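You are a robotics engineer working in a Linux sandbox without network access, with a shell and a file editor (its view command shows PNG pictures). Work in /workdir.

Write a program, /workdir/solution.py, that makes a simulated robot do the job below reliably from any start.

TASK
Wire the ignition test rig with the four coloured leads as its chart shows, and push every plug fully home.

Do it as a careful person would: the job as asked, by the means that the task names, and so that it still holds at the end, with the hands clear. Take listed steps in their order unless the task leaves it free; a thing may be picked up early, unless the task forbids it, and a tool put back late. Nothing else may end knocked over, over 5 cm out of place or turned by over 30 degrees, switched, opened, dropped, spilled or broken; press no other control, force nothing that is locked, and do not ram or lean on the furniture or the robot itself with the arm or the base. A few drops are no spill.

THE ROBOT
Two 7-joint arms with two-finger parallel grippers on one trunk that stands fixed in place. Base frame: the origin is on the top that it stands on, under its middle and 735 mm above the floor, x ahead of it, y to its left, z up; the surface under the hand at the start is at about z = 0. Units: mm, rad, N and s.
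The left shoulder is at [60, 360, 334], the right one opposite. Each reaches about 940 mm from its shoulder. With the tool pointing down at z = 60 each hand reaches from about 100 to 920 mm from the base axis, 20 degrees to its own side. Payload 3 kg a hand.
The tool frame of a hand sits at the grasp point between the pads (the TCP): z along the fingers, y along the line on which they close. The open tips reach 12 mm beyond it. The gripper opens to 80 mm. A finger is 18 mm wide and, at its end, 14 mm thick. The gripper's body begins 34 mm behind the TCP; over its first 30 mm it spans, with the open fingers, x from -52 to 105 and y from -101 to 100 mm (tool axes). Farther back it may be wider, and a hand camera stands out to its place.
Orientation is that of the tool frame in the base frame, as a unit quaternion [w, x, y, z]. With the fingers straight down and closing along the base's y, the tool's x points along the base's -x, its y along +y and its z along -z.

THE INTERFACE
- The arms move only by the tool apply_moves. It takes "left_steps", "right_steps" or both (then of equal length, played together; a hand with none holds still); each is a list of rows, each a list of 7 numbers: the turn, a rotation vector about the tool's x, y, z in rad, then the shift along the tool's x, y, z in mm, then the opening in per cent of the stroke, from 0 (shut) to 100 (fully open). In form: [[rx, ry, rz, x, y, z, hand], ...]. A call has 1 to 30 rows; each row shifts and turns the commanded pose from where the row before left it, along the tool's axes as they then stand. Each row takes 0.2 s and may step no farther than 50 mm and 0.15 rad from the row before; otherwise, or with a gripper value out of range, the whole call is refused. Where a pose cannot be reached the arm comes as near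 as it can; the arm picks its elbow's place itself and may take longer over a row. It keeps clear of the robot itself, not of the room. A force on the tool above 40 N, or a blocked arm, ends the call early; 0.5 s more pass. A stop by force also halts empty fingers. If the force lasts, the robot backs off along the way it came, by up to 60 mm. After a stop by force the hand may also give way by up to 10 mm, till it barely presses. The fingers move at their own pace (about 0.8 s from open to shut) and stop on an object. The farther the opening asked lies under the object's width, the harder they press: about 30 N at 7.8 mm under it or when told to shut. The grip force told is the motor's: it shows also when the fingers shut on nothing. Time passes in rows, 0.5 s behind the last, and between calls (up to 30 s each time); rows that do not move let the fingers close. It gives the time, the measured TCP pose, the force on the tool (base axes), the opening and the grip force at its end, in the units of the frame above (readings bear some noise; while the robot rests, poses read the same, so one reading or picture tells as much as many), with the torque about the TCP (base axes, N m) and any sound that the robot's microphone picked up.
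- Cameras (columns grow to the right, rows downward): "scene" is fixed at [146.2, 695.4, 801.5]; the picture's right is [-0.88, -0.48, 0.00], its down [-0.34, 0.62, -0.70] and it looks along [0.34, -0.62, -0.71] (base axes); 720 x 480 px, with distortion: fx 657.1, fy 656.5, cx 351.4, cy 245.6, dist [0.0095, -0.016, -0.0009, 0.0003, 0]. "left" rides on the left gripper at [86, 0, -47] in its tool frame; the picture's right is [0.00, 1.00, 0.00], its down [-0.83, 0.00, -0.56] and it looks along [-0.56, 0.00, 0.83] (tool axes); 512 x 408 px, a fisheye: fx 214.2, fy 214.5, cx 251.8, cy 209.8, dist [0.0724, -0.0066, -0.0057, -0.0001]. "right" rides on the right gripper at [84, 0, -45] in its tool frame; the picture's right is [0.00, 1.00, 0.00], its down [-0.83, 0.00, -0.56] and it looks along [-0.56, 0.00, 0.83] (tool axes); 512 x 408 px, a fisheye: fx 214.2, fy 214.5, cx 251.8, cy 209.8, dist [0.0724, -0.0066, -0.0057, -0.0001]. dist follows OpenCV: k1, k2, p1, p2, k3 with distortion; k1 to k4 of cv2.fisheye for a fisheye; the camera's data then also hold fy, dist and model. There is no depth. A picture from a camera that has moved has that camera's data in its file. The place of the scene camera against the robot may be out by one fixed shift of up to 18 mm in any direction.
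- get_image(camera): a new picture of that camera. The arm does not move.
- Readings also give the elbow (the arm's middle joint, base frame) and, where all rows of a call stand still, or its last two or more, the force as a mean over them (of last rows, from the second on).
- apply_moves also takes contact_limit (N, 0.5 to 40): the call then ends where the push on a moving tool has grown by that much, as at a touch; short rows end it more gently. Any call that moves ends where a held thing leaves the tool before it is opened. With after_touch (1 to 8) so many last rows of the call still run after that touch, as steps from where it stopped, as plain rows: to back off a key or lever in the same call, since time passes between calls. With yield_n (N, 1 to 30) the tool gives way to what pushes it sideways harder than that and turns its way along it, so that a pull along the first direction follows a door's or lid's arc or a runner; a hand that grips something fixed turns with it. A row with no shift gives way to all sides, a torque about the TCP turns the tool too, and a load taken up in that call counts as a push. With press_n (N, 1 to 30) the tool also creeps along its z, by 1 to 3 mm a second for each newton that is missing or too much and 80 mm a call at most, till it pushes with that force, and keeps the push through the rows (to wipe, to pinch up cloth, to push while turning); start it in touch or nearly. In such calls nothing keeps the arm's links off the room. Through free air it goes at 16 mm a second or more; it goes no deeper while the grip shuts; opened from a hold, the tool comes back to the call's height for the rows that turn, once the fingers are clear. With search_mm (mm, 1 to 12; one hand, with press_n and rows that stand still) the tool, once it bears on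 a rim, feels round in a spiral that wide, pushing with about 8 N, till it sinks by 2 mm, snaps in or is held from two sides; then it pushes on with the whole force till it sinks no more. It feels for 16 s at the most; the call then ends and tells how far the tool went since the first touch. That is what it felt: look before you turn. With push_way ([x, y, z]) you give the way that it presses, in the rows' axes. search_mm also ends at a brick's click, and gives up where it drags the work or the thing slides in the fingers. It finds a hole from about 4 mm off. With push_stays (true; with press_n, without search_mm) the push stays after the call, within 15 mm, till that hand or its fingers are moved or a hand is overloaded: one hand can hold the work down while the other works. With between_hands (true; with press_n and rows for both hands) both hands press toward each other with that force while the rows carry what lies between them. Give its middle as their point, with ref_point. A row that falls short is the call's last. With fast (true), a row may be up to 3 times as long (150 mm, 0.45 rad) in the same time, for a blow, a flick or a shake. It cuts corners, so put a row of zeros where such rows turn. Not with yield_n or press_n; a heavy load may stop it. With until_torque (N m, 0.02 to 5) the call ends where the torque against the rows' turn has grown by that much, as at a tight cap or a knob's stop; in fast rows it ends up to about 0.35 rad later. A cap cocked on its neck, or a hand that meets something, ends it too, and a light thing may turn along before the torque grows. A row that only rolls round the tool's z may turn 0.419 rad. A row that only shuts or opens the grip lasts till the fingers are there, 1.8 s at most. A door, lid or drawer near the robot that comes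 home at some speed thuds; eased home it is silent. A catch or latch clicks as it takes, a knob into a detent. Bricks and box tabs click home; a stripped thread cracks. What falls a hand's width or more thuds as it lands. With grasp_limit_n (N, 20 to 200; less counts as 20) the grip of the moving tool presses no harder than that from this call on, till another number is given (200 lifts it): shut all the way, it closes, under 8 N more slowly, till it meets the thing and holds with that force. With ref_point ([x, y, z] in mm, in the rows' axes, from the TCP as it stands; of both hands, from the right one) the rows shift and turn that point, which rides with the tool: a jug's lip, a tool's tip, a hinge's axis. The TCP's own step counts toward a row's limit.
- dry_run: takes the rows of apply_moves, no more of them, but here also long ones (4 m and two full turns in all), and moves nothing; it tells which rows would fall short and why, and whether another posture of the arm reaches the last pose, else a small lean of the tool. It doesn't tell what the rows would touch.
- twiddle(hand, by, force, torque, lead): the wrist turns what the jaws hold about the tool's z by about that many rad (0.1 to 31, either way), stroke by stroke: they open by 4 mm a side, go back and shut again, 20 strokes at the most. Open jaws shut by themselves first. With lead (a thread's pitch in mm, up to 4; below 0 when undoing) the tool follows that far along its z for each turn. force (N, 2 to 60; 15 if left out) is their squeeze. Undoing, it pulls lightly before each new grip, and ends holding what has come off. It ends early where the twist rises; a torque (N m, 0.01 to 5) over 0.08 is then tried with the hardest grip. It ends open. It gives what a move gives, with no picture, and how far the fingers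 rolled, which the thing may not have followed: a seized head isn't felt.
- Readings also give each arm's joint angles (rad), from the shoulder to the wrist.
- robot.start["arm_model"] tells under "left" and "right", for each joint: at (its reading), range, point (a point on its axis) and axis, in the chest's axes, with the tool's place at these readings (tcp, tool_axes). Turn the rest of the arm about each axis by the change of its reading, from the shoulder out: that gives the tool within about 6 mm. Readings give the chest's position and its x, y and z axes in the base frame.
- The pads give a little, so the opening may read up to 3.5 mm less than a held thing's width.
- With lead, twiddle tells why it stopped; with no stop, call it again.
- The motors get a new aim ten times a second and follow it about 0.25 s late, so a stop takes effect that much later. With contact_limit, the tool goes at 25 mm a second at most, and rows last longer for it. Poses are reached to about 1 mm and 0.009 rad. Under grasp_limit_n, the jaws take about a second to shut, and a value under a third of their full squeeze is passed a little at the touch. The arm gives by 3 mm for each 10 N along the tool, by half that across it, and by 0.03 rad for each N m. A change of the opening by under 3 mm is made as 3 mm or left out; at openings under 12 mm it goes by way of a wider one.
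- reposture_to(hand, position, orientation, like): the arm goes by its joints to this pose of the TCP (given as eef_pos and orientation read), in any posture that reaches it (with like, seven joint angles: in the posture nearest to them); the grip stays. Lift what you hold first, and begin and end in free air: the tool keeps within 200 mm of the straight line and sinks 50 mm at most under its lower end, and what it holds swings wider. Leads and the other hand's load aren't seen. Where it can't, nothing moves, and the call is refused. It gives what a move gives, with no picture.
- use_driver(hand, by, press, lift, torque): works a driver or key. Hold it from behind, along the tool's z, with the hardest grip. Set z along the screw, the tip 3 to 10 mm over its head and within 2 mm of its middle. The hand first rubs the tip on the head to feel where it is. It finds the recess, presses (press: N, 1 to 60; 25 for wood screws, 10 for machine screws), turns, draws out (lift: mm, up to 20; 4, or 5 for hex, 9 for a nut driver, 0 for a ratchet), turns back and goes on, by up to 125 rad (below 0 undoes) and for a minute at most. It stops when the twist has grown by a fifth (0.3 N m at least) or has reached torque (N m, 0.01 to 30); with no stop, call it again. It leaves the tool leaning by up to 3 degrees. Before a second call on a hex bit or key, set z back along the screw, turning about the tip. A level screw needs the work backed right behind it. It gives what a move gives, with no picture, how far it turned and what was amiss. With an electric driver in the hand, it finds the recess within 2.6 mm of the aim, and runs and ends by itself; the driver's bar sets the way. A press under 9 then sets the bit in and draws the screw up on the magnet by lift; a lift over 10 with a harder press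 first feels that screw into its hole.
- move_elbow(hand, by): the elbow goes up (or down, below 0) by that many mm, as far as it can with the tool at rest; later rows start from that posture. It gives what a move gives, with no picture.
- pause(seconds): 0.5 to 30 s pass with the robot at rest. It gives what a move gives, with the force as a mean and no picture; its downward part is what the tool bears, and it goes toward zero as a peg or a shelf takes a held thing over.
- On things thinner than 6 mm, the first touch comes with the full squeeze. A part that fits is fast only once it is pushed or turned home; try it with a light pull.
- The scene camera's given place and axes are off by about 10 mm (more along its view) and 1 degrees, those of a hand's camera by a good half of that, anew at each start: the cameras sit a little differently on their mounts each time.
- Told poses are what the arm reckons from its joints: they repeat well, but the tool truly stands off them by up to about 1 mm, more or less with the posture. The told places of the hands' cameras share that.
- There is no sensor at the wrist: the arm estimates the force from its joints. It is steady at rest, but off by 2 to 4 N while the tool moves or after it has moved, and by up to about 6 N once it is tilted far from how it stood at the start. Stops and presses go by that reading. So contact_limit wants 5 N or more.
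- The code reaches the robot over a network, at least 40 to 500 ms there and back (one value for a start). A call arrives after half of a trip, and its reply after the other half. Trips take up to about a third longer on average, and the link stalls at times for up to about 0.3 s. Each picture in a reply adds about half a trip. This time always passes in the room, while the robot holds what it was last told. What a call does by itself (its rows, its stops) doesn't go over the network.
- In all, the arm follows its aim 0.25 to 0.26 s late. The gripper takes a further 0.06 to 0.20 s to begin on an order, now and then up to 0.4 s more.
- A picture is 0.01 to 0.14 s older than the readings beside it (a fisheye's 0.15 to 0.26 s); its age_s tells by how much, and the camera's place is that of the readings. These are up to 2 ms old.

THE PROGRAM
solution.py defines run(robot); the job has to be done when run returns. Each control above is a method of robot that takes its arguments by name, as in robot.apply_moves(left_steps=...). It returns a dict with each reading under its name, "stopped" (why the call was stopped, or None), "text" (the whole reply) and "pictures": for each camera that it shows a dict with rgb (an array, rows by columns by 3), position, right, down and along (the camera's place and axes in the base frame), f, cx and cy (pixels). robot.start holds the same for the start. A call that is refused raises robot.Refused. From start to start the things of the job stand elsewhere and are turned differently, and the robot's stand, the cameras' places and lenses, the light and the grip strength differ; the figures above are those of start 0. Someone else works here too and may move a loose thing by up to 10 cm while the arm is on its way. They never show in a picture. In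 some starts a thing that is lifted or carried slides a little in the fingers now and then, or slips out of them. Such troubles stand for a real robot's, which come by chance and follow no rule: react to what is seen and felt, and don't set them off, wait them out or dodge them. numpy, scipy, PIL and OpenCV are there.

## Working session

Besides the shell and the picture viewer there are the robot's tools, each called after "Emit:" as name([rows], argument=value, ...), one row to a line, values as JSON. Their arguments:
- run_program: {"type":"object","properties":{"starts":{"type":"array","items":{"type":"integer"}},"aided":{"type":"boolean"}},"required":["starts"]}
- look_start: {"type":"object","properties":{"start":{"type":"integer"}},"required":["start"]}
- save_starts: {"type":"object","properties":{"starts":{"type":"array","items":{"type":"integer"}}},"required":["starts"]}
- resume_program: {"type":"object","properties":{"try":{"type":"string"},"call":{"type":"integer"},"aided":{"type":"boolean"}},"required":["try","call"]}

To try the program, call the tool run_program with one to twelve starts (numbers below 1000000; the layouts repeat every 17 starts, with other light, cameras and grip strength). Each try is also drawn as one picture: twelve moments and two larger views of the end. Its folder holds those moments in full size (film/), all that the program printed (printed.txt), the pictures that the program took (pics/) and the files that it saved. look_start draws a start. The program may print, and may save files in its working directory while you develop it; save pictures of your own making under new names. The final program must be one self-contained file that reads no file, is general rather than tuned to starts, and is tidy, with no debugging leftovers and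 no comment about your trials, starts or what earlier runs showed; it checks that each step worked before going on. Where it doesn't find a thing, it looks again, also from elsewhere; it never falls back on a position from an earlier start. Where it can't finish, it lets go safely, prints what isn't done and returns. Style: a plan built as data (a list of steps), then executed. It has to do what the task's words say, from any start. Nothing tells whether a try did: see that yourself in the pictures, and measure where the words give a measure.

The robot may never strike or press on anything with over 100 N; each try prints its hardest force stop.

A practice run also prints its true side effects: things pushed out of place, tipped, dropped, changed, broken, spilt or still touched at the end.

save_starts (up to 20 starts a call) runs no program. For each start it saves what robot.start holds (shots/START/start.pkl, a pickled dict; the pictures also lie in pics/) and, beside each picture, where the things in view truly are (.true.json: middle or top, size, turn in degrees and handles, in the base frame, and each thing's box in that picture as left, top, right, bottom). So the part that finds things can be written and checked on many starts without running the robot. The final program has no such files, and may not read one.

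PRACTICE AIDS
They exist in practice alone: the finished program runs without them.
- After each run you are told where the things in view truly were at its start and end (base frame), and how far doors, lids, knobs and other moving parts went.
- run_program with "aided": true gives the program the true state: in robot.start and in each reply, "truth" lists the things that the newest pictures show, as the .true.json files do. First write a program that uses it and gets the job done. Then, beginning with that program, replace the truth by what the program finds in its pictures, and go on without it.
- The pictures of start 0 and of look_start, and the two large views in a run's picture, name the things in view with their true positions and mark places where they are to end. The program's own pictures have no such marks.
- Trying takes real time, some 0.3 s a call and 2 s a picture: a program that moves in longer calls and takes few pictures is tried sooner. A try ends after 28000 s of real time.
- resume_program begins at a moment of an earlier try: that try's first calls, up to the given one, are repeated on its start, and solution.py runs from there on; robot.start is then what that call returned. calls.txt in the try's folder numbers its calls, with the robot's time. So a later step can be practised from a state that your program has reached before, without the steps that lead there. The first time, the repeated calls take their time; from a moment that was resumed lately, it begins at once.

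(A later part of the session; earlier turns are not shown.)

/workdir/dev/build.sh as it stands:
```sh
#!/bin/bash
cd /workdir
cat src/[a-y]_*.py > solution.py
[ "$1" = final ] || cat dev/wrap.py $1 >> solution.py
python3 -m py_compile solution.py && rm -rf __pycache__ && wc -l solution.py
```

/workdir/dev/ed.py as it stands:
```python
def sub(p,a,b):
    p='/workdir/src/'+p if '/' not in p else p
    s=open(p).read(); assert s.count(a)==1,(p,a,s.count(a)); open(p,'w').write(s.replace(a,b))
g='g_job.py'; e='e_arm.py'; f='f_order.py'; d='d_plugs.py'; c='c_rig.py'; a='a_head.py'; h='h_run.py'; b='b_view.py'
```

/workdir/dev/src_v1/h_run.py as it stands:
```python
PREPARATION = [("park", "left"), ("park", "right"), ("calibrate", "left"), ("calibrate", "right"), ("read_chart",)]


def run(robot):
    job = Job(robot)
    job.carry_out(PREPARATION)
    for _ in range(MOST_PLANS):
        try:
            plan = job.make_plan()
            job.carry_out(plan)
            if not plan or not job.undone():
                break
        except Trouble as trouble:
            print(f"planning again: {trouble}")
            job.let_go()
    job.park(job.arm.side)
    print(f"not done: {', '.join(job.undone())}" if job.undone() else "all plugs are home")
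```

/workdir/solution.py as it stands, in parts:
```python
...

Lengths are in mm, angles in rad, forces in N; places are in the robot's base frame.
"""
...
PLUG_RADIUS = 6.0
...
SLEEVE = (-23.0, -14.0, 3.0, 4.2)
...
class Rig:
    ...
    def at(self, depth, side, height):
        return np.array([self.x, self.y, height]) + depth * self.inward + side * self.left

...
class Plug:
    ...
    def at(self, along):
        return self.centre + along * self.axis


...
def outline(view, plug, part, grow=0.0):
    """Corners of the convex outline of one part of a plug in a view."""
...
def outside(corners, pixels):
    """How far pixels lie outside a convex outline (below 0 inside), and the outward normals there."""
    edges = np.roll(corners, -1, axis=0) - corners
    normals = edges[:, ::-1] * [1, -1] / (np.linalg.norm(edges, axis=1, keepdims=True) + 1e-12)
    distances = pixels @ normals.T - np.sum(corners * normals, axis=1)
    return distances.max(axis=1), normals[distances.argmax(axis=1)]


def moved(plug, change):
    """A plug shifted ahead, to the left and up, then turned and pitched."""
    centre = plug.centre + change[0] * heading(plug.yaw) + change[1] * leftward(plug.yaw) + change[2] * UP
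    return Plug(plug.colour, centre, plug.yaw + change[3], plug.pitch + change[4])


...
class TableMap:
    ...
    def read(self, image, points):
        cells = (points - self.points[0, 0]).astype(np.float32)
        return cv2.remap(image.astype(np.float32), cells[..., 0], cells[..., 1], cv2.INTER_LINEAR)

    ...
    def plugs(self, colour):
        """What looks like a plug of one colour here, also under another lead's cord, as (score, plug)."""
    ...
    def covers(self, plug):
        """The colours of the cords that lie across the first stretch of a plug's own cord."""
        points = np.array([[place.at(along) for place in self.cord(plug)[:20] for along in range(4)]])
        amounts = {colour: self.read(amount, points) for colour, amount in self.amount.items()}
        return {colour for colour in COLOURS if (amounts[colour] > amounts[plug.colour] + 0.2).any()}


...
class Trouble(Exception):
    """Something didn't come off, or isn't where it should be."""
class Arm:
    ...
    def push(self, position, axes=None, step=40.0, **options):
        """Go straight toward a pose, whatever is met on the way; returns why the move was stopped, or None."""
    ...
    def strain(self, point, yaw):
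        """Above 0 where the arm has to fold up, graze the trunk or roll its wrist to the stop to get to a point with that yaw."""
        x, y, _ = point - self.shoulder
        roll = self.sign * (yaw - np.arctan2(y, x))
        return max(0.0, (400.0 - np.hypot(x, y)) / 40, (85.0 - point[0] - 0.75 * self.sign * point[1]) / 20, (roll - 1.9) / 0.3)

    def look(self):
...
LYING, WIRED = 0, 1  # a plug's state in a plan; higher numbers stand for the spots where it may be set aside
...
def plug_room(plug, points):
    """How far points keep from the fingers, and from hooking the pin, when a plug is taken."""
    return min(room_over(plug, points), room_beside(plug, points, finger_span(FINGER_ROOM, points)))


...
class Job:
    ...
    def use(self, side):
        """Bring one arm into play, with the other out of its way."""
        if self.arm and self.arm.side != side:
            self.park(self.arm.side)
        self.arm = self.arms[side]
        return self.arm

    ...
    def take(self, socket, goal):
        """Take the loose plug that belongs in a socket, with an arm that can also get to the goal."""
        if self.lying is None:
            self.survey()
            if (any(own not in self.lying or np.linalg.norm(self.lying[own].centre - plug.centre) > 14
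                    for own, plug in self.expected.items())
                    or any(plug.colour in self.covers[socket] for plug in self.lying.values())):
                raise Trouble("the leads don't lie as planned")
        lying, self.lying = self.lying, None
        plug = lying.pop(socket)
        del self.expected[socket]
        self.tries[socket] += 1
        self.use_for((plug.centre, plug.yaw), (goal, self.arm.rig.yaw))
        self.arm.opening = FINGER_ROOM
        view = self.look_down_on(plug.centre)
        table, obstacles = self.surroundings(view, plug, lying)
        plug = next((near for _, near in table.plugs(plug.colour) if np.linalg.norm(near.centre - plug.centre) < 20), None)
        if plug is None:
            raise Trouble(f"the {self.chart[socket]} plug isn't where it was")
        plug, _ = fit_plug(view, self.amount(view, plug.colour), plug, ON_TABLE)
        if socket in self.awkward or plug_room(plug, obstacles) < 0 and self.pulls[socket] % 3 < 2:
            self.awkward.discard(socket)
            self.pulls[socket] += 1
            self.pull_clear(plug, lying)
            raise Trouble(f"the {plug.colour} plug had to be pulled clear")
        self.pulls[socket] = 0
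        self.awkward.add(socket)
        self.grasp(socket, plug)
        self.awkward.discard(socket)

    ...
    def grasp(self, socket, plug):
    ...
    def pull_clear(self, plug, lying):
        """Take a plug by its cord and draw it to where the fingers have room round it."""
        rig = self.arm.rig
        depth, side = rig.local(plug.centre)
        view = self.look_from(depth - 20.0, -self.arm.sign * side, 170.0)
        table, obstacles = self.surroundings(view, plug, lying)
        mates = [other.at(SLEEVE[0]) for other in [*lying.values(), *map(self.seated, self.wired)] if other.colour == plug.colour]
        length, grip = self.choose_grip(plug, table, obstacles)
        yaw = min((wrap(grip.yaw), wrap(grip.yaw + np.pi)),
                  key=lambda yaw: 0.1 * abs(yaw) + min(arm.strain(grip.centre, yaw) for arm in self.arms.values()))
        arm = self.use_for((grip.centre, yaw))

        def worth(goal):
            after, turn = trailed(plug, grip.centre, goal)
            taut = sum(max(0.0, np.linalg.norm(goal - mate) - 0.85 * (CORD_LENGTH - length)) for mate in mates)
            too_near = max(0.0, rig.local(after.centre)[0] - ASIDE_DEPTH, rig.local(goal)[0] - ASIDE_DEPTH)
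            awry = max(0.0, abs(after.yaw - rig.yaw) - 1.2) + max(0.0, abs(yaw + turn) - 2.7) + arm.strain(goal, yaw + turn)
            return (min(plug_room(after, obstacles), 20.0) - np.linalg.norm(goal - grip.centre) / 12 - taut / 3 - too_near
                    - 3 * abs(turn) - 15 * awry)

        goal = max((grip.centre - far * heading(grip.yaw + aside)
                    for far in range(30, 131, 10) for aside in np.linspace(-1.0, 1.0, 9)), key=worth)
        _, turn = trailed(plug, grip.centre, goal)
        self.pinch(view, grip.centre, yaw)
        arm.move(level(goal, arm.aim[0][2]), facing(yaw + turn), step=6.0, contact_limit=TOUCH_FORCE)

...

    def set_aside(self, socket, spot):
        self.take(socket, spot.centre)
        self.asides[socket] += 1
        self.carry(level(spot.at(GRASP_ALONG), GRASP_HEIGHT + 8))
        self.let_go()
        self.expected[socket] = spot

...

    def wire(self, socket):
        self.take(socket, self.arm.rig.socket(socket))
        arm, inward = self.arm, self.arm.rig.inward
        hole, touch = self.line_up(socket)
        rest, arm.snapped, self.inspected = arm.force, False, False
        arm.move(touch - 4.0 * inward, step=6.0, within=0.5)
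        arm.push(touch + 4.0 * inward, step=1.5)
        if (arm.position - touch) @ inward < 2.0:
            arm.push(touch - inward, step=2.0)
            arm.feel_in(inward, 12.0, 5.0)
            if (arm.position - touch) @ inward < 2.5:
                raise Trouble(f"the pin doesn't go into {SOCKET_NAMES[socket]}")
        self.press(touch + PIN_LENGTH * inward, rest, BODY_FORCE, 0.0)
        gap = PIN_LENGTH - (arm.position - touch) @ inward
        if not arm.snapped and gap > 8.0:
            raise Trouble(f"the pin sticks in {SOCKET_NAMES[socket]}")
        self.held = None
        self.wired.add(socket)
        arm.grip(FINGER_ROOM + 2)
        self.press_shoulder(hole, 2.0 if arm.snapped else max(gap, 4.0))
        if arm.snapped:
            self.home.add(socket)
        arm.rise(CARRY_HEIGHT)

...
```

Emit:
run_program(starts=[25,93,110,127,144,161,53,70], aided=true)

```text
start 25: the program ran to its end; ended at 1075 s after 453 calls; force stops 0; side effects: none; picture: runs/022_start25/film.png
truly, at the start (base frame, mm): yellow patch lead middle [263.0, 305.0, 3.0]; yellow plug middle [361.0, 278.0, 6.0], turned -126.0 degrees; yellow plug middle [319.0, 220.0, 6.0], turned -126.0 degrees; red patch lead middle [276.0, 105.0, 3.0]; red plug middle [371.0, 143.0, 6.0], turned -89.0 degrees; red plug middle [371.0, 71.0, 6.0], turned -89.0 degrees; blue patch lead middle [239.0, -70.0, 3.0]; blue plug middle [312.0, 1.0, 6.0], turned -66.0 degrees; blue plug middle [340.0, -66.0, 6.0], turned -66.0 degrees; green patch lead middle [258.0, -133.0, 4.0]; green plug middle [359.0, -130.0, 6.0], turned -108.0 degrees; green plug middle [336.0, -198.0, 6.0], turned -109.0 degrees
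truly, at the end (base frame, mm): yellow patch lead middle [311.0, 228.0, 14.0]; yellow plug middle [404.0, 275.0, 30.0], turned -90.0 degrees; yellow plug middle [404.0, 182.0, 30.0], turned -90.0 degrees; red patch lead middle [313.0, 71.0, 14.0]; red plug middle [404.0, 140.0, 30.0], turned -90.0 degrees; red plug middle [404.0, 2.0, 30.0], turned -90.0 degrees; blue patch lead middle [317.0, 22.0, 14.0]; blue plug middle [404.0, 98.0, 30.0], turned -90.0 degrees; blue plug middle [404.0, -40.0, 30.0], turned -90.0 degrees; green patch lead middle [313.0, -127.0, 14.0]; green plug middle [404.0, -82.0, 30.0], turned -90.0 degrees; green plug middle [404.0, -185.0, 30.0], turned -90.0 degrees
wire: the leads don't lie as planned
wire: the leads don't lie as planned
wire: the leads don't lie as planned
wire: the leads don't lie as planned
wire: the blue plug had to be pulled clear
wire: the blue plug had to be pulled clear
all plugs are home

start 93: the program ran to its end; ended at 865 s after 458 calls; force stops 0; side effects: none; picture: runs/022_start93/film.png
truly, at the start (base frame, mm): yellow patch lead middle [263.0, 305.0, 3.0]; yellow plug middle [361.0, 278.0, 6.0], turned -126.0 degrees; yellow plug middle [319.0, 220.0, 6.0], turned -126.0 degrees; red patch lead middle [276.0, 105.0, 3.0]; red plug middle [371.0, 143.0, 6.0], turned -89.0 degrees; red plug middle [371.0, 71.0, 6.0], turned -89.0 degrees; blue patch lead middle [239.0, -70.0, 3.0]; blue plug middle [312.0, 1.0, 6.0], turned -66.0 degrees; blue plug middle [340.0, -66.0, 6.0], turned -66.0 degrees; green patch lead middle [258.0, -133.0, 4.0]; green plug middle [359.0, -130.0, 6.0], turned -108.0 degrees; green plug middle [336.0, -198.0, 6.0], turned -109.0 degrees
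truly, at the end (base frame, mm): yellow patch lead middle [311.0, 229.0, 14.0]; yellow plug middle [404.0, 275.0, 30.0], turned -91.0 degrees; yellow plug middle [404.0, 182.0, 30.0], turned -90.0 degrees; red patch lead middle [313.0, 72.0, 14.0]; red plug middle [404.0, 140.0, 30.0], turned -90.0 degrees; red plug middle [404.0, 2.0, 30.0], turned -89.0 degrees; blue patch lead middle [314.0, 26.0, 14.0]; blue plug middle [404.0, 98.0, 30.0], turned -90.0 degrees; blue plug middle [404.0, -40.0, 30.0], turned -90.0 degrees; green patch lead middle [314.0, -126.0, 14.0]; green plug middle [404.0, -82.0, 30.0], turned -90.0 degrees; green plug middle [404.0, -185.0, 30.0], turned -90.0 degrees
wire: the leads don't lie as planned
wire: the leads don't lie as planned
wire: the leads don't lie as planned
wire: the leads don't lie as planned
wire: the blue plug had to be pulled clear
wire: the blue plug had to be pulled clear
all plugs are home

start 110: the program ran to its end; ended at 847 s after 428 calls; force stops 0; side effects: none; picture: runs/022_start110/film.png
truly, at the start (base frame, mm): yellow patch lead middle [264.0, 305.0, 3.0]; yellow plug middle [361.0, 278.0, 6.0], turned -126.0 degrees; yellow plug middle [319.0, 220.0, 6.0], turned -126.0 degrees; red patch lead middle [276.0, 105.0, 3.0]; red plug middle [371.0, 143.0, 6.0], turned -89.0 degrees; red plug middle [371.0, 71.0, 6.0], turned -89.0 degrees; blue patch lead middle [239.0, -70.0, 3.0]; blue plug middle [312.0, 1.0, 6.0], turned -66.0 degrees; blue plug middle [340.0, -66.0, 6.0], turned -66.0 degrees; green patch lead middle [258.0, -133.0, 4.0]; green plug middle [359.0, -130.0, 6.0], turned -108.0 degrees; green plug middle [336.0, -198.0, 6.0], turned -109.0 degrees
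truly, at the end (base frame, mm): yellow patch lead middle [311.0, 229.0, 14.0]; yellow plug middle [404.0, 275.0, 30.0], turned -91.0 degrees; yellow plug middle [404.0, 182.0, 30.0], turned -90.0 degrees; red patch lead middle [313.0, 72.0, 14.0]; red plug middle [404.0, 140.0, 30.0], turned -90.0 degrees; red plug middle [404.0, 2.0, 30.0], turned -90.0 degrees; blue patch lead middle [313.0, 28.0, 15.0]; blue plug middle [404.0, 98.0, 30.0], turned -90.0 degrees; blue plug middle [404.0, -40.0, 30.0], turned -90.0 degrees; green patch lead middle [312.0, -125.0, 15.0]; green plug middle [404.0, -82.0, 30.0], turned -89.0 degrees; green plug middle [404.0, -185.0, 30.0], turned -90.0 degrees
wire: the leads don't lie as planned
wire: the leads don't lie as planned
wire: the leads don't lie as planned
wire: the green plug had to be pulled clear
wire: the green plug had to be pulled clear
all plugs are home

start 127: the program ran to its end; ended at 820 s after 429 calls; force stops 0; side effects: none; picture: runs/022_start127/film.png
truly, at the start (base frame, mm): yellow patch lead middle [263.0, 305.0, 3.0]; yellow plug middle [361.0, 278.0, 6.0], turned -126.0 degrees; yellow plug middle [319.0, 220.0, 6.0], turned -126.0 degrees; red patch lead middle [276.0, 105.0, 3.0]; red plug middle [371.0, 143.0, 6.0], turned -89.0 degrees; red plug middle [371.0, 71.0, 6.0], turned -89.0 degrees; blue patch lead middle [239.0, -70.0, 3.0]; blue plug middle [312.0, 1.0, 6.0], turned -66.0 degrees; blue plug middle [340.0, -66.0, 6.0], turned -66.0 degrees; green patch lead middle [258.0, -133.0, 4.0]; green plug middle [359.0, -130.0, 6.0], turned -108.0 degrees; green plug middle [336.0, -198.0, 6.0], turned -109.0 degrees
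truly, at the end (base frame, mm): yellow patch lead middle [311.0, 229.0, 14.0]; yellow plug middle [404.0, 275.0, 30.0], turned -91.0 degrees; yellow plug middle [404.0, 182.0, 30.0], turned -90.0 degrees; red patch lead middle [313.0, 72.0, 15.0]; red plug middle [404.0, 140.0, 30.0], turned -90.0 degrees; red plug middle [404.0, 2.0, 30.0], turned -90.0 degrees; blue patch lead middle [314.0, 27.0, 15.0]; blue plug middle [404.0, 98.0, 30.0], turned -90.0 degrees; blue plug middle [404.0, -40.0, 30.0], turned -89.0 degrees; green patch lead middle [326.0, -103.0, 21.0]; green plug middle [404.0, -82.0, 30.0], turned -91.0 degrees; green plug middle [404.0, -185.0, 30.0], turned -91.0 degrees
wire: the leads don't lie as planned
wire: the leads don't lie as planned
wire: the leads don't lie as planned
wire: the leads don't lie as planned
wire: the blue plug had to be pulled clear
all plugs are home

start 144: the program ran to its end; ended at 820 s after 419 calls; force stops 0; side effects: none; picture: runs/022_start144/film.png
truly, at the start (base frame, mm): yellow patch lead middle [263.0, 305.0, 3.0]; yellow plug middle [361.0, 278.0, 6.0], turned -126.0 degrees; yellow plug middle [319.0, 220.0, 6.0], turned -126.0 degrees; red patch lead middle [276.0, 105.0, 3.0]; red plug middle [371.0, 143.0, 6.0], turned -89.0 degrees; red plug middle [371.0, 71.0, 6.0], turned -89.0 degrees; blue patch lead middle [239.0, -70.0, 3.0]; blue plug middle [312.0, 1.0, 6.0], turned -66.0 degrees; blue plug middle [340.0, -66.0, 6.0], turned -66.0 degrees; green patch lead middle [258.0, -133.0, 4.0]; green plug middle [359.0, -130.0, 6.0], turned -108.0 degrees; green plug middle [336.0, -198.0, 6.0], turned -109.0 degrees
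truly, at the end (base frame, mm): yellow patch lead middle [311.0, 229.0, 14.0]; yellow plug middle [404.0, 275.0, 30.0], turned -91.0 degrees; yellow plug middle [404.0, 182.0, 30.0], turned -90.0 degrees; red patch lead middle [313.0, 71.0, 14.0]; red plug middle [404.0, 140.0, 30.0], turned -90.0 degrees; red plug middle [404.0, 2.0, 30.0], turned -90.0 degrees; blue patch lead middle [313.0, 28.0, 16.0]; blue plug middle [404.0, 98.0, 30.0], turned -90.0 degrees; blue plug middle [404.0, -40.0, 30.0], turned -90.0 degrees; green patch lead middle [312.0, -126.0, 15.0]; green plug middle [404.0, -82.0, 30.0], turned -89.0 degrees; green plug middle [404.0, -185.0, 30.0], turned -90.0 degrees
wire: the leads don't lie as planned
wire: the leads don't lie as planned
wire: the leads don't lie as planned
wire: the green plug had to be pulled clear
wire: the green plug had to be pulled clear
all plugs are home

start 161: the program ran to its end; ended at 938 s after 460 calls; force stops 0; side effects: none; picture: runs/022_start161/film.png
truly, at the start (base frame, mm): yellow patch lead middle [264.0, 305.0, 3.0]; yellow plug middle [361.0, 278.0, 6.0], turned -126.0 degrees; yellow plug middle [319.0, 220.0, 6.0], turned -126.0 degrees; red patch lead middle [276.0, 105.0, 3.0]; red plug middle [371.0, 143.0, 6.0], turned -89.0 degrees; red plug middle [371.0, 71.0, 6.0], turned -89.0 degrees; blue patch lead middle [239.0, -70.0, 3.0]; blue plug middle [312.0, 1.0, 6.0], turned -66.0 degrees; blue plug middle [340.0, -66.0, 6.0], turned -66.0 degrees; green patch lead middle [258.0, -133.0, 4.0]; green plug middle [359.0, -130.0, 6.0], turned -108.0 degrees; green plug middle [336.0, -198.0, 6.0], turned -109.0 degrees
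truly, at the end (base frame, mm): yellow patch lead middle [311.0, 228.0, 14.0]; yellow plug middle [404.0, 275.0, 30.0], turned -91.0 degrees; yellow plug middle [404.0, 182.0, 30.0], turned -90.0 degrees; red patch lead middle [313.0, 71.0, 14.0]; red plug middle [404.0, 140.0, 30.0], turned -90.0 degrees; red plug middle [404.0, 2.0, 30.0], turned -90.0 degrees; blue patch lead middle [316.0, 24.0, 14.0]; blue plug middle [404.0, 98.0, 30.0], turned -90.0 degrees; blue plug middle [404.0, -40.0, 30.0], turned -90.0 degrees; green patch lead middle [314.0, -125.0, 14.0]; green plug middle [404.0, -82.0, 30.0], turned -90.0 degrees; green plug middle [404.0, -185.0, 30.0], turned -90.0 degrees
wire: the leads don't lie as planned
wire: the leads don't lie as planned
wire: the leads don't lie as planned
wire: the leads don't lie as planned
wire: the blue plug had to be pulled clear
wire: the blue plug had to be pulled clear
all plugs are home

start 53: the program ran to its end; ended at 775 s after 409 calls; force stops 0; side effects: none; picture: runs/022_start53/film.png
truly, at the start (base frame, mm): yellow patch lead middle [242.0, 296.0, 3.0]; yellow plug middle [341.0, 278.0, 6.0], turned -122.0 degrees; yellow plug middle [304.0, 216.0, 6.0], turned -121.0 degrees; red patch lead middle [253.0, 167.0, 3.0]; red plug middle [353.0, 151.0, 6.0], turned -120.0 degrees; red plug middle [318.0, 88.0, 6.0], turned -120.0 degrees; blue patch lead middle [268.0, -105.0, 3.0]; blue plug middle [367.0, -84.0, 6.0], turned -99.0 degrees; blue plug middle [356.0, -155.0, 6.0], turned -98.0 degrees; green patch lead middle [232.0, -143.0, 4.0]; green plug middle [331.0, -119.0, 6.0], turned -96.0 degrees; green plug middle [322.0, -191.0, 6.0], turned -97.0 degrees
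truly, at the end (base frame, mm): yellow patch lead middle [311.0, 229.0, 14.0]; yellow plug middle [404.0, 275.0, 30.0], turned -91.0 degrees; yellow plug middle [404.0, 182.0, 30.0], turned -90.0 degrees; red patch lead middle [313.0, 71.0, 14.0]; red plug middle [404.0, 140.0, 30.0], turned -90.0 degrees; red plug middle [404.0, 2.0, 30.0], turned -90.0 degrees; blue patch lead middle [313.0, 26.0, 15.0]; blue plug middle [404.0, 98.0, 30.0], turned -90.0 degrees; blue plug middle [404.0, -40.0, 30.0], turned -90.0 degrees; green patch lead middle [311.0, -134.0, 15.0]; green plug middle [404.0, -82.0, 30.0], turned -89.0 degrees; green plug middle [404.0, -185.0, 30.0], turned -90.0 degrees
wire: the leads don't lie as planned
wire: the leads don't lie as planned
wire: the leads don't lie as planned
wire: the leads don't lie as planned
wire: the green plug had to be pulled clear
all plugs are home

start 70: the program ran to its end; ended at 797 s after 388 calls; force stops 0; side effects: none; picture: runs/022_start70/film.png
truly, at the start (base frame, mm): yellow patch lead middle [242.0, 297.0, 3.0]; yellow plug middle [341.0, 278.0, 6.0], turned -121.0 degrees; yellow plug middle [304.0, 216.0, 6.0], turned -121.0 degrees; red patch lead middle [253.0, 167.0, 3.0]; red plug middle [353.0, 151.0, 6.0], turned -120.0 degrees; red plug middle [318.0, 88.0, 6.0], turned -120.0 degrees; blue patch lead middle [268.0, -105.0, 3.0]; blue plug middle [367.0, -84.0, 6.0], turned -99.0 degrees; blue plug middle [356.0, -155.0, 6.0], turned -98.0 degrees; green patch lead middle [232.0, -143.0, 4.0]; green plug middle [331.0, -119.0, 6.0], turned -96.0 degrees; green plug middle [322.0, -191.0, 6.0], turned -97.0 degrees
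truly, at the end (base frame, mm): yellow patch lead middle [311.0, 229.0, 14.0]; yellow plug middle [404.0, 275.0, 30.0], turned -91.0 degrees; yellow plug middle [404.0, 182.0, 30.0], turned -90.0 degrees; red patch lead middle [313.0, 71.0, 14.0]; red plug middle [404.0, 140.0, 30.0], turned -90.0 degrees; red plug middle [404.0, 2.0, 30.0], turned -90.0 degrees; blue patch lead middle [315.0, 22.0, 14.0]; blue plug middle [404.0, 98.0, 30.0], turned -90.0 degrees; blue plug middle [404.0, -40.0, 30.0], turned -89.0 degrees; green patch lead middle [322.0, -107.0, 18.0]; green plug middle [404.0, -82.0, 30.0], turned -90.0 degrees; green plug middle [404.0, -185.0, 30.0], turned -90.0 degrees
wire: the leads don't lie as planned
wire: the leads don't lie as planned
wire: the leads don't lie as planned
all plugs are home
```

```bash
cd /workdir; cp -r src dev/src_v3; dev/build.sh final; python3 -m pyflakes solution.py 2>&1 | head; python3 - <<'E'
import re,ast
s=open('/workdir/solution.py').read(); t=ast.parse(s)
names=[n.name for n in ast.walk(t) if isinstance(n,(ast.FunctionDef,ast.ClassDef))]+re.findall(r'\b[A-Z][A-Z_]{2,}\b',s)+re.findall(r'self\.(\w+)',s)+re.findall(r'import (\w+)',s)
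print('once:',sorted({n for n in names if len(re.findall(r'\b'+n+r'\b',s))<2}))
print('long:',[(i+1,len(l)) for i,l in enumerate(s.split('\n')) if len(l)>125])
print(repr(s[-120:]))
E
sed -n '1,75p' src/g_job.py
```

```text
1221 solution.py
python3.13: No module named pyflakes
once: ['CHARGE', 'LIGHT', 'OUT', 'POWER', 'PULSE', 'TRIG', 'numpy', 'run']
long: [(367, 126), (535, 131), (576, 130), (579, 128), (702, 126), (790, 133), (968, 130), (1126, 126)]
'[("park", job.arm.side)])\n    print(f"not done: {\', \'.join(job.undone())}" if job.undone() else "all plugs are home")\n\n\n'
# ---------------------------------------------------------------- the job

# Heights of the TCP.
CORD_HEIGHT, GRASP_HEIGHT, CARRY_HEIGHT, CLOSE_HEIGHT, SURVEY_HEIGHT = 13.7, 14.0, 64.0, 110.0, 230.0
STANDOFF = 22.0  # from the pin's tip to the socket, where both show in one picture
PIN_LENGTH = PIN_TIP - BODY[1]
HOME_GAP = 2.6
MOST_TRIES, MOST_PLANS = 16, 90
TOUCH_FORCE, SWAY_FORCE, BODY_FORCE, SEATED_FORCE, SHOULDER_FORCE = 8.0, 3.0, 21.0, 26.0, 34.0

# Where the hand looks from: the rig's depth, side (toward the other arm), height, and for some also yaw and pitch.
CALIBRATION_POSES = ((-10, 0, 110, 0.0, 0.44), (-15, -40, 95, 0.7, 0.14), (-15, 40, 95, -0.7, 0.14), (-25, 0, 75, 0.0, 0.0),
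                     (-20, 130, 95, 0.0, 0.14))
CHART_POSES = ((-30, 80, 250, 0.0, 0.7), (0, 40, 220, 0.0, 0.8), (-10, 120, 280, 0.0, 0.6))
SURVEY_POSES = ((-30, 20, 230), (10, 170, 180), (10, -130, 180), (-90, 20, 300), (40, 60, 130), (40, -60, 130))
PARKED = np.array([540.0, 380.0, 490.0])  # base frame, for the left hand; so far ahead that the elbow doesn't swing out
CLEAR_PLACE = np.array([380.0, 0.0, 320.0])  # base frame
OVERVIEWS = ((360.0, 40.0, 230.0), (420.0, 120.0, 320.0), (330.0, 100.0, 380.0), (440.0, -60.0, 360.0))  # base frame

# How far a fitted plug may be from its guess, in the figures of moved().
ON_TABLE, IN_FINGERS, IN_SOCKET = (3, 3, 0.3, 0.1, 0.01), (5, 2, 4, 0.02, 0.15), (6, 2, 0.3, 0.01, 0.01)
# The pads hide part of a held plug, which shifts its fitted middle and tip by about this much along the tool's axes.
HELD_BIAS = np.array([[2.5, 0.0, -2.1], [2.5, 0.0, 0.1]])


class Job:
    """The steps of the plan, and what is known of the rig and the leads between them."""

    def __init__(self, robot):
        self.arms = {side: Arm(robot, side) for side in ("left", "right")}
        self.arm = None  # the arm that is out over the table
        self.chart = None  # each socket's colour
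        self.wired, self.home = set(), set()  # the sockets that hold their plug, and those where it is fully in
        self.lying, self.expected = None, {}  # each socket's loose plug, as last seen and as the plan has it
        self.covers = {}  # the colours of the cords that lie across each loose plug's cord
        self.held, self.bias = None, None  # the held plug's middle and tip in the tool's axes, and the fit's error in them
        self.inspected, self.failures = False, 0
        self.awkward, self.cord_grips = set(), []  # the sockets whose plug a grasp missed; where cords have been taken
        self.tries, self.pulls, self.asides = Counter(), Counter(), Counter()

    # ---- getting about

    def park(self, side):
        arm = self.arms[side]
        arm.rise(SURVEY_HEIGHT)
        arm.move(PARKED * [1, arm.sign, 1], facing(0.0))
        if self.arm is arm:
            self.arm = None

    def use(self, side):
        """Bring one arm into play, with the other out of its way."""
        if self.arm and self.arm.side != side:
            self.park(self.arm.side)
        self.arm = self.arms[side]
        return self.arm

    def use_for(self, *places):
        """Use the arm that gets most easily to all of the places, each a point and a yaw."""
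        easiest = min(self.arms.values(), key=lambda arm: max(arm.strain(*place) for place in places) + 0.05 * (arm is not self.arm))
        return self.use(easiest.side)

    def unwind(self):
        """Lift an arm that has come to the end of its reach and bring it into a plain posture."""
        arm = self.arm
        if arm is None or not arm.stuck:
            return
        for _ in range(3):
            arm.push(level(arm.position, max(arm.position[2], SURVEY_HEIGHT)), step=10.0, contact_limit=SNAG_FORCE)
            if arm.position[2] > CLOSE_HEIGHT:
                arm.reposture(CLEAR_PLACE, facing(0.0))
                return
            arm.push(level(0.7 * arm.position + 0.3 * CLEAR_PLACE, arm.position[2]), step=6.0, contact_limit=TOUCH_FORCE)
        raise Trouble(f"the {arm.side} hand can't rise")

    def look_from(self, depth, side, height, yaw=0.0, pitch=0.0):
```

```bash
cd /workdir; sed -n '150,215p' src/g_job.py; sed -n '12,75p' src/e_arm.py
```

```text
        if self.lying is None:
            self.survey()
            if (any(own not in self.lying or np.linalg.norm(self.lying[own].centre - plug.centre) > 14
                    for own, plug in self.expected.items())
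                    or any(plug.colour in self.covers[socket] for plug in self.lying.values())):
                raise Trouble("the leads don't lie as planned")
        lying, self.lying = self.lying, None
        plug = lying.pop(socket)
        del self.expected[socket]
        self.tries[socket] += 1
        self.use_for((plug.centre, plug.yaw), (goal, self.arm.rig.yaw))
        self.arm.opening = FINGER_ROOM
        view = self.look_down_on(plug.centre)
        table, obstacles = self.surroundings(view, plug, lying)
        plug = next((near for _, near in table.plugs(plug.colour) if np.linalg.norm(near.centre - plug.centre) < 20), None)
        if plug is None:
            raise Trouble(f"the {self.chart[socket]} plug isn't where it was")
        plug, _ = fit_plug(view, self.amount(view, plug.colour), plug, ON_TABLE)
        if socket in self.awkward or plug_room(plug, obstacles) < 0 and self.pulls[socket] % 3 < 2:
            self.awkward.discard(socket)
            self.pulls[socket] += 1
            self.pull_clear(plug, lying)
            raise Trouble(f"the {plug.colour} plug had to be pulled clear")
        self.pulls[socket] = 0
        self.awkward.add(socket)
        self.grasp(socket, plug)
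        self.awkward.discard(socket)

    def surroundings(self, view, plug, lying):
        """The table round a plug, and points on all else that lies there or stands out of the rig."""
        table, wired = self.table_map(view, plug.centre, 200, 200), list(map(self.seated, self.wired))
        return table, np.vstack([table.points[::2, ::2][table.others(plug.colour)[::2, ::2] > 0.6],
                                 *map(plug_points, [*lying.values(), *wired]),
                                 *(other.at(along) for other in wired for along in (-30.0, -40.0))])

    def grasp(self, socket, plug):
        arm = self.arm
        arm.move(level(plug.at(GRASP_ALONG), CLOSE_HEIGHT - 10), facing(plug.yaw))
        arm.move(level(plug.at(GRASP_ALONG), 52.0), step=10.0, contact_limit=TOUCH_FORCE)
        view = arm.look()
        plug, share = fit_plug(view, self.amount(view, plug.colour), plug, ON_TABLE)
        if share < 0.45:
            self.awkward.discard(socket)
            raise Trouble(f"the {plug.colour} plug isn't where it was")
        self.close_on(plug.at(GRASP_ALONG), plug.yaw, GRASP_HEIGHT)
        if abs(arm.width - 2 * PLUG_RADIUS + 0.6) > 1.4:
            raise Trouble(f"the fingers didn't close well on the {plug.colour} plug")
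        resting = Plug(plug.colour, level(arm.position - GRASP_ALONG * plug.axis, PLUG_RADIUS), plug.yaw)
        self.held, self.bias = self.in_hand(resting), HELD_BIAS
        seen, share = self.find_held(arm.look(), plug.colour)
        if share > 0.8 and np.all(np.abs(seen - self.held - HELD_BIAS) < [3.0, 1.5, 1.5]):
            self.bias = (seen - self.held) * [1, 0, 1]

    def close_on(self, point, yaw, height):
        """Come down till the fingers' tips are just over the table, and shut them."""
        arm = self.arm
        arm.move(level(point, height + 9), facing(yaw), step=10.0, contact_limit=TOUCH_FORCE)
        if arm.push(level(point, height), step=1.5, contact_limit=TOUCH_FORCE):
            arm.push(arm.position + UP)
        elif abs(height - arm.position[2]) > 0.7:
            arm.push(arm.aim[0] + np.clip(height - arm.position[2], -1.5, 1.5) * UP, contact_limit=TOUCH_FORCE)
        if arm.position[2] > height + 4:
            raise Trouble("something lies under the fingers")
        arm.grip(0.0)

    def in_hand(self, plug):
    """One arm with its camera. It keeps the commanded pose, from which the rows of a move are reckoned."""

    def __init__(self, robot, side):
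        self.robot, self.side = robot, side
        self.sign = 1 if side == "left" else -1
        self.shoulder = np.add(robot.start["arm_model"][side]["point"][1], robot.start["chest position"])
        self.opening, self.snapped, self.stuck = STROKE, False, False
        self.mount, self.rig, self.table = np.zeros(6), None, None  # all as this hand's camera has them
        self._read(robot.start)
        self.aim = self.position, self.axes

    def _read(self, reply):
        w, x, y, z = reply[f"{self.side}_orientation"]
        self.axes = Rotation.from_quat([x, y, z, w]).as_matrix()
        self.position = np.array(reply[f"{self.side}_eef_pos"], float)
        self.force = np.array(reply[f"{self.side}_contact_force"], float)
        self.width = reply[f"{self.side}_grip_width"]
        self.snapped |= re.search(r"heard:.*snap", reply["text"]) is not None

    def _call(self, control, **arguments):
        """Call one of the robot's controls; returns why it was stopped, or None."""
        try:
            reply = control(**arguments)
        except self.robot.Refused as refusal:
            self.aim = self.position, self.axes
            raise Trouble(f"a move was refused: {refusal}") from refusal
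        self._read(reply)
        short = "out of reach" in reply["text"]
        self.stuck |= short
        return reply["stopped"] or ("stopped at the end of its reach" if short else None)

    def _play(self, motions, **options):
        """Play rows of turn and shift; returns why they were stopped, or None."""
        rows = [[*map(float, motion), 100.0 * self.opening / STROKE] for motion in motions]
        for first in range(0, len(rows), 30):
            stopped = self._call(self.robot.apply_moves, **{f"{self.side}_steps": rows[first:first + 30]}, **options)
            if stopped or "press_n" in options:
                self.aim = self.position, self.axes
                return stopped
        return None

    def push(self, position, axes=None, step=40.0, **options):
        """Go straight toward a pose, whatever is met on the way; returns why the move was stopped, or None."""
        start, start_axes = self.aim
        axes = start_axes if axes is None else axes
        turn = Rotation.from_matrix(start_axes.T @ axes).as_rotvec()
        count = int(np.ceil(max(1.0, np.linalg.norm(position - start) / step, np.linalg.norm(turn) / 0.13)))
        motions = [[*turn / count, *(position - start) @ start_axes @ Rotation.from_rotvec(turn * row / count).as_matrix() / count]
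                   for row in range(count)]
        self.aim = position, axes
        return self._play(motions + [np.zeros(6)] * 2, **options)

    def move(self, position, axes=None, step=40.0, within=2.5, **options):
        """Go straight to a pose through free air, and once more if the hand comes to rest beside it."""
        axes = self.aim[1] if axes is None else axes
        for _ in range(2):
            stopped = self.push(position, axes, step, **options)
            miss = np.linalg.norm(self.position - position)
            twisted = Rotation.from_matrix(axes.T @ self.axes).magnitude() > 0.04
            if stopped:
                raise Trouble(f"the {self.side} hand was {stopped}")
            if miss < within and not twisted:
                return
            self.aim = self.position, self.axes if twisted else axes
```

```bash
cd /workdir; python3 - <<'E'
exec(open('/workdir/dev/ed.py').read())
sub(e,'''        motions = [[*turn / count, *(position - start) @ start_axes @ Rotation.from_rotvec(turn * row / count).as_matrix() / count]
                   for row in range(count)]
''','''        shift = (position - start) @ start_axes / count
        motions = [[*turn / count, *shift @ Rotation.from_rotvec(turn * row / count).as_matrix()] for row in range(count)]
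''')
sub(e,'''        """Above 0 where the arm has to fold up, graze the trunk or roll its wrist to the stop to get to a point with that yaw."""
''','''        """Above 0 where getting to a point with that yaw makes the arm fold up, graze the trunk or wind up its wrist."""
''')
sub(e,'''        return max(0.0, (400.0 - np.hypot(x, y)) / 40, (85.0 - point[0] - 0.75 * self.sign * point[1]) / 20, (roll - 1.9) / 0.3)
''','''        from_trunk = point[0] + 0.75 * self.sign * point[1]
        return max(0.0, (400.0 - np.hypot(x, y)) / 40, (85.0 - from_trunk) / 20, (roll - 1.9) / 0.3)
''')
sub(g,'''        easiest = min(self.arms.values(), key=lambda arm: max(arm.strain(*place) for place in places) + 0.05 * (arm is not self.arm))
        return self.use(easiest.side)
''','''        def strain(arm):
            return max(arm.strain(*place) for place in places) + 0.05 * (arm is not self.arm)

        return self.use(min(self.arms.values(), key=strain).side)
''')
sub(g,'''        mates = [other.at(SLEEVE[0]) for other in [*lying.values(), *map(self.seated, self.wired)] if other.colour == plug.colour]
''','''        mates = [other.at(SLEEVE[0]) for other in [*lying.values(), *map(self.seated, self.wired)]
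                 if other.colour == plug.colour]
''')
sub(g,'''        arm.push(touch + 4.0 * inward, step=1.5)
''','''        arm.push(touch + 4.0 * inward, step=1.5)
        if arm.width < PLUG_RADIUS:
            raise Trouble(f"the {self.chart[socket]} plug has slipped out of the fingers")
''')
sub(g,'''CLEAR_PLACE = np.array([380.0, 0.0, 320.0])  # base frame
OVERVIEWS = ((360.0, 40.0, 230.0), (420.0, 120.0, 320.0), (330.0, 100.0, 380.0), (440.0, -60.0, 360.0))  # base frame
''','''CLEAR_PLACE = np.array([380.0, 0.0, 320.0])
OVERVIEWS = ((360.0, 40.0, 230.0), (420.0, 120.0, 320.0), (330.0, 100.0, 380.0), (440.0, -60.0, 360.0))
''')
sub(g,'''PARKED = np.array([540.0, 380.0, 490.0])  # base frame, for the left hand; so far ahead that the elbow doesn't swing out
''','''# Places of the TCP in the base frame: out of the way, in free air, and for the first look at the rig.
PARKED = np.array([540.0, 380.0, 490.0])  # for the left hand; so far ahead that the elbow doesn't swing out
''')
sub(g,'''        """Take the loose plug that belongs in a socket, with an arm that can also get to the goal."""
''','''        """Take the loose plug that belongs in a socket, with an arm that can also get to the goal.

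        A plug that is hemmed in, or that the last grasp missed, is pulled clear instead; after two pulls a grasp is tried.
        """
''')
sub(g,'''        if socket in self.awkward or plug_room(plug, obstacles) < 0 and self.pulls[socket] % 3 < 2:''','''        if socket in self.awkward or (plug_room(plug, obstacles) < 0 and self.pulls[socket] < 2):''')
sub(g,'''        """Come down till the fingers' tips are just over the table, and shut them."""''','''        """Come down on a point to a height, feeling for what may lie in the way, and shut the fingers."""''')
sub(g,'''    def grasp(self, socket, plug):
''','''    def grasp(self, socket, plug):
        """Look at a plug once more from close by, shut the fingers on its body and note how it sits in them."""
''')
sub(g,'''    def wire(self, socket):
''','''    def wire(self, socket):
        """Take a socket's plug, lead its pin in, press it in by its body and then home by its shoulder."""
''')
sub(g,'''    def set_aside(self, socket, spot):
''','''    def set_aside(self, socket, spot):
        """Lay a socket's plug on a spot where the next cords won't come to lie on it."""
''')
sub(a,'''Lengths are in mm''','''The hands' cameras find the rig, read the chart and locate the loose plugs. From that a plan is made, a list of steps
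in an order that keeps cords off the waiting plugs. Each step checks its outcome; after trouble the rest is planned anew.

Lengths are in mm''')
for p in 'gh':
    fn='/workdir/src/'+globals()[p]; s=open(fn).read().rstrip('\n')+('\n\n\n' if p=='g' else '\n'); open(fn,'w').write(s)
s=open('/workdir/src/h_run.py').read().lstrip('\n'); open('/workdir/src/h_run.py','w').write(s)
E
dev/build.sh final; awk 'length>125{print FNR": "$0}' solution.py; python3 - <<'E'
import re
s=open('/workdir/solution.py').read()
print([m.start() for m in re.finditer(r'\n{4,}',s)], [s[m.end():m.end()+30] for m in re.finditer(r'[^\n]\n{1,2}(?=def |class |# -{20})',s)])
print(re.findall(r'open\(|pickle|truth|log\b|start \d',s))
E
tail -32 solution.py
```

```text
1235 solution.py
370:             return np.concatenate([outside(outline(view, moved(start, trial), part), pixels)[0] for part, pixels, _ in edges])
706:         on_top = own_states[end] == LYING and (chart[ends[0]] in covers[socket] or states != (first[ends[0]], first[ends[1]]))
1142:         """Hold the sleeve of a plug that stands out by gap and push on the back of its body, where the fingers can't slip."""
[] ['class View:\n    """A picture o', 'class Rig:\n    """The middle o', 'class Plug:\n    """The middle ']
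[]
        steps = [("seat", socket) for socket in sorted(self.wired - self.home) if self.tries[socket] < MOST_TRIES]
        steps += [("wire", socket) if spot is None else ("set_aside", socket, spot) for socket, spot in moves]
        return steps + [("inspect",)] if steps or not self.inspected else []

    def carry_out(self, steps):
        """Do steps in their order; returns whether all of them came off."""
        for action, *arguments in steps:
            try:
                getattr(self, action)(*arguments)
            except Trouble as trouble:
                print(f"{action}: {trouble}")
                self.failures += 1
                return False
        return True

    def undone(self):
        return [name for socket, name in enumerate(SOCKET_NAMES) if socket not in self.home]


def run(robot):
    job = Job(robot)
    for _ in range(MOST_PLANS):
        plan = job.make_plan()
        if not plan:
            break
        if not job.carry_out(plan):
            if not job.carry_out([("let_go",)]):
                job.carry_out([("shake_off",)])
            job.carry_out([("unwind",)])
    if job.arm:
        job.carry_out([("park", job.arm.side)])
    print(f"not done: {', '.join(job.undone())}" if job.undone() else "all plugs are home")
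```

```bash
cd /workdir; python3 - <<'E'
exec(open('/workdir/dev/ed.py').read())
sub(d,'''            return np.concatenate([outside(outline(view, moved(start, trial), part), pixels)[0] for part, pixels, _ in edges])
''','''            plug = moved(start, trial)
            return np.concatenate([outside(outline(view, plug, part), pixels)[0] for part, pixels, _ in edges])
''')
sub(f,'''        on_top = own_states[end] == LYING and (chart[ends[0]] in covers[socket] or states != (first[ends[0]], first[ends[1]]))
''','''        relaid = states != (first[ends[0]], first[ends[1]])
        on_top = own_states[end] == LYING and (relaid or chart[ends[0]] in covers[socket])
''')
sub(g,'''"""Hold the sleeve of a plug that stands out by gap and push on the back of its body, where the fingers can't slip."""''','''"""Hold the sleeve of a plug that stands out by gap and push on its body's back, where the fingers can't slip."""''')
E
dev/build.sh final; md5sum solution.py; cp solution.py dev/final_v1.py
```

```text
1237 solution.py
5d2fc09b223e02aafc6aa190032d930b  solution.py
```

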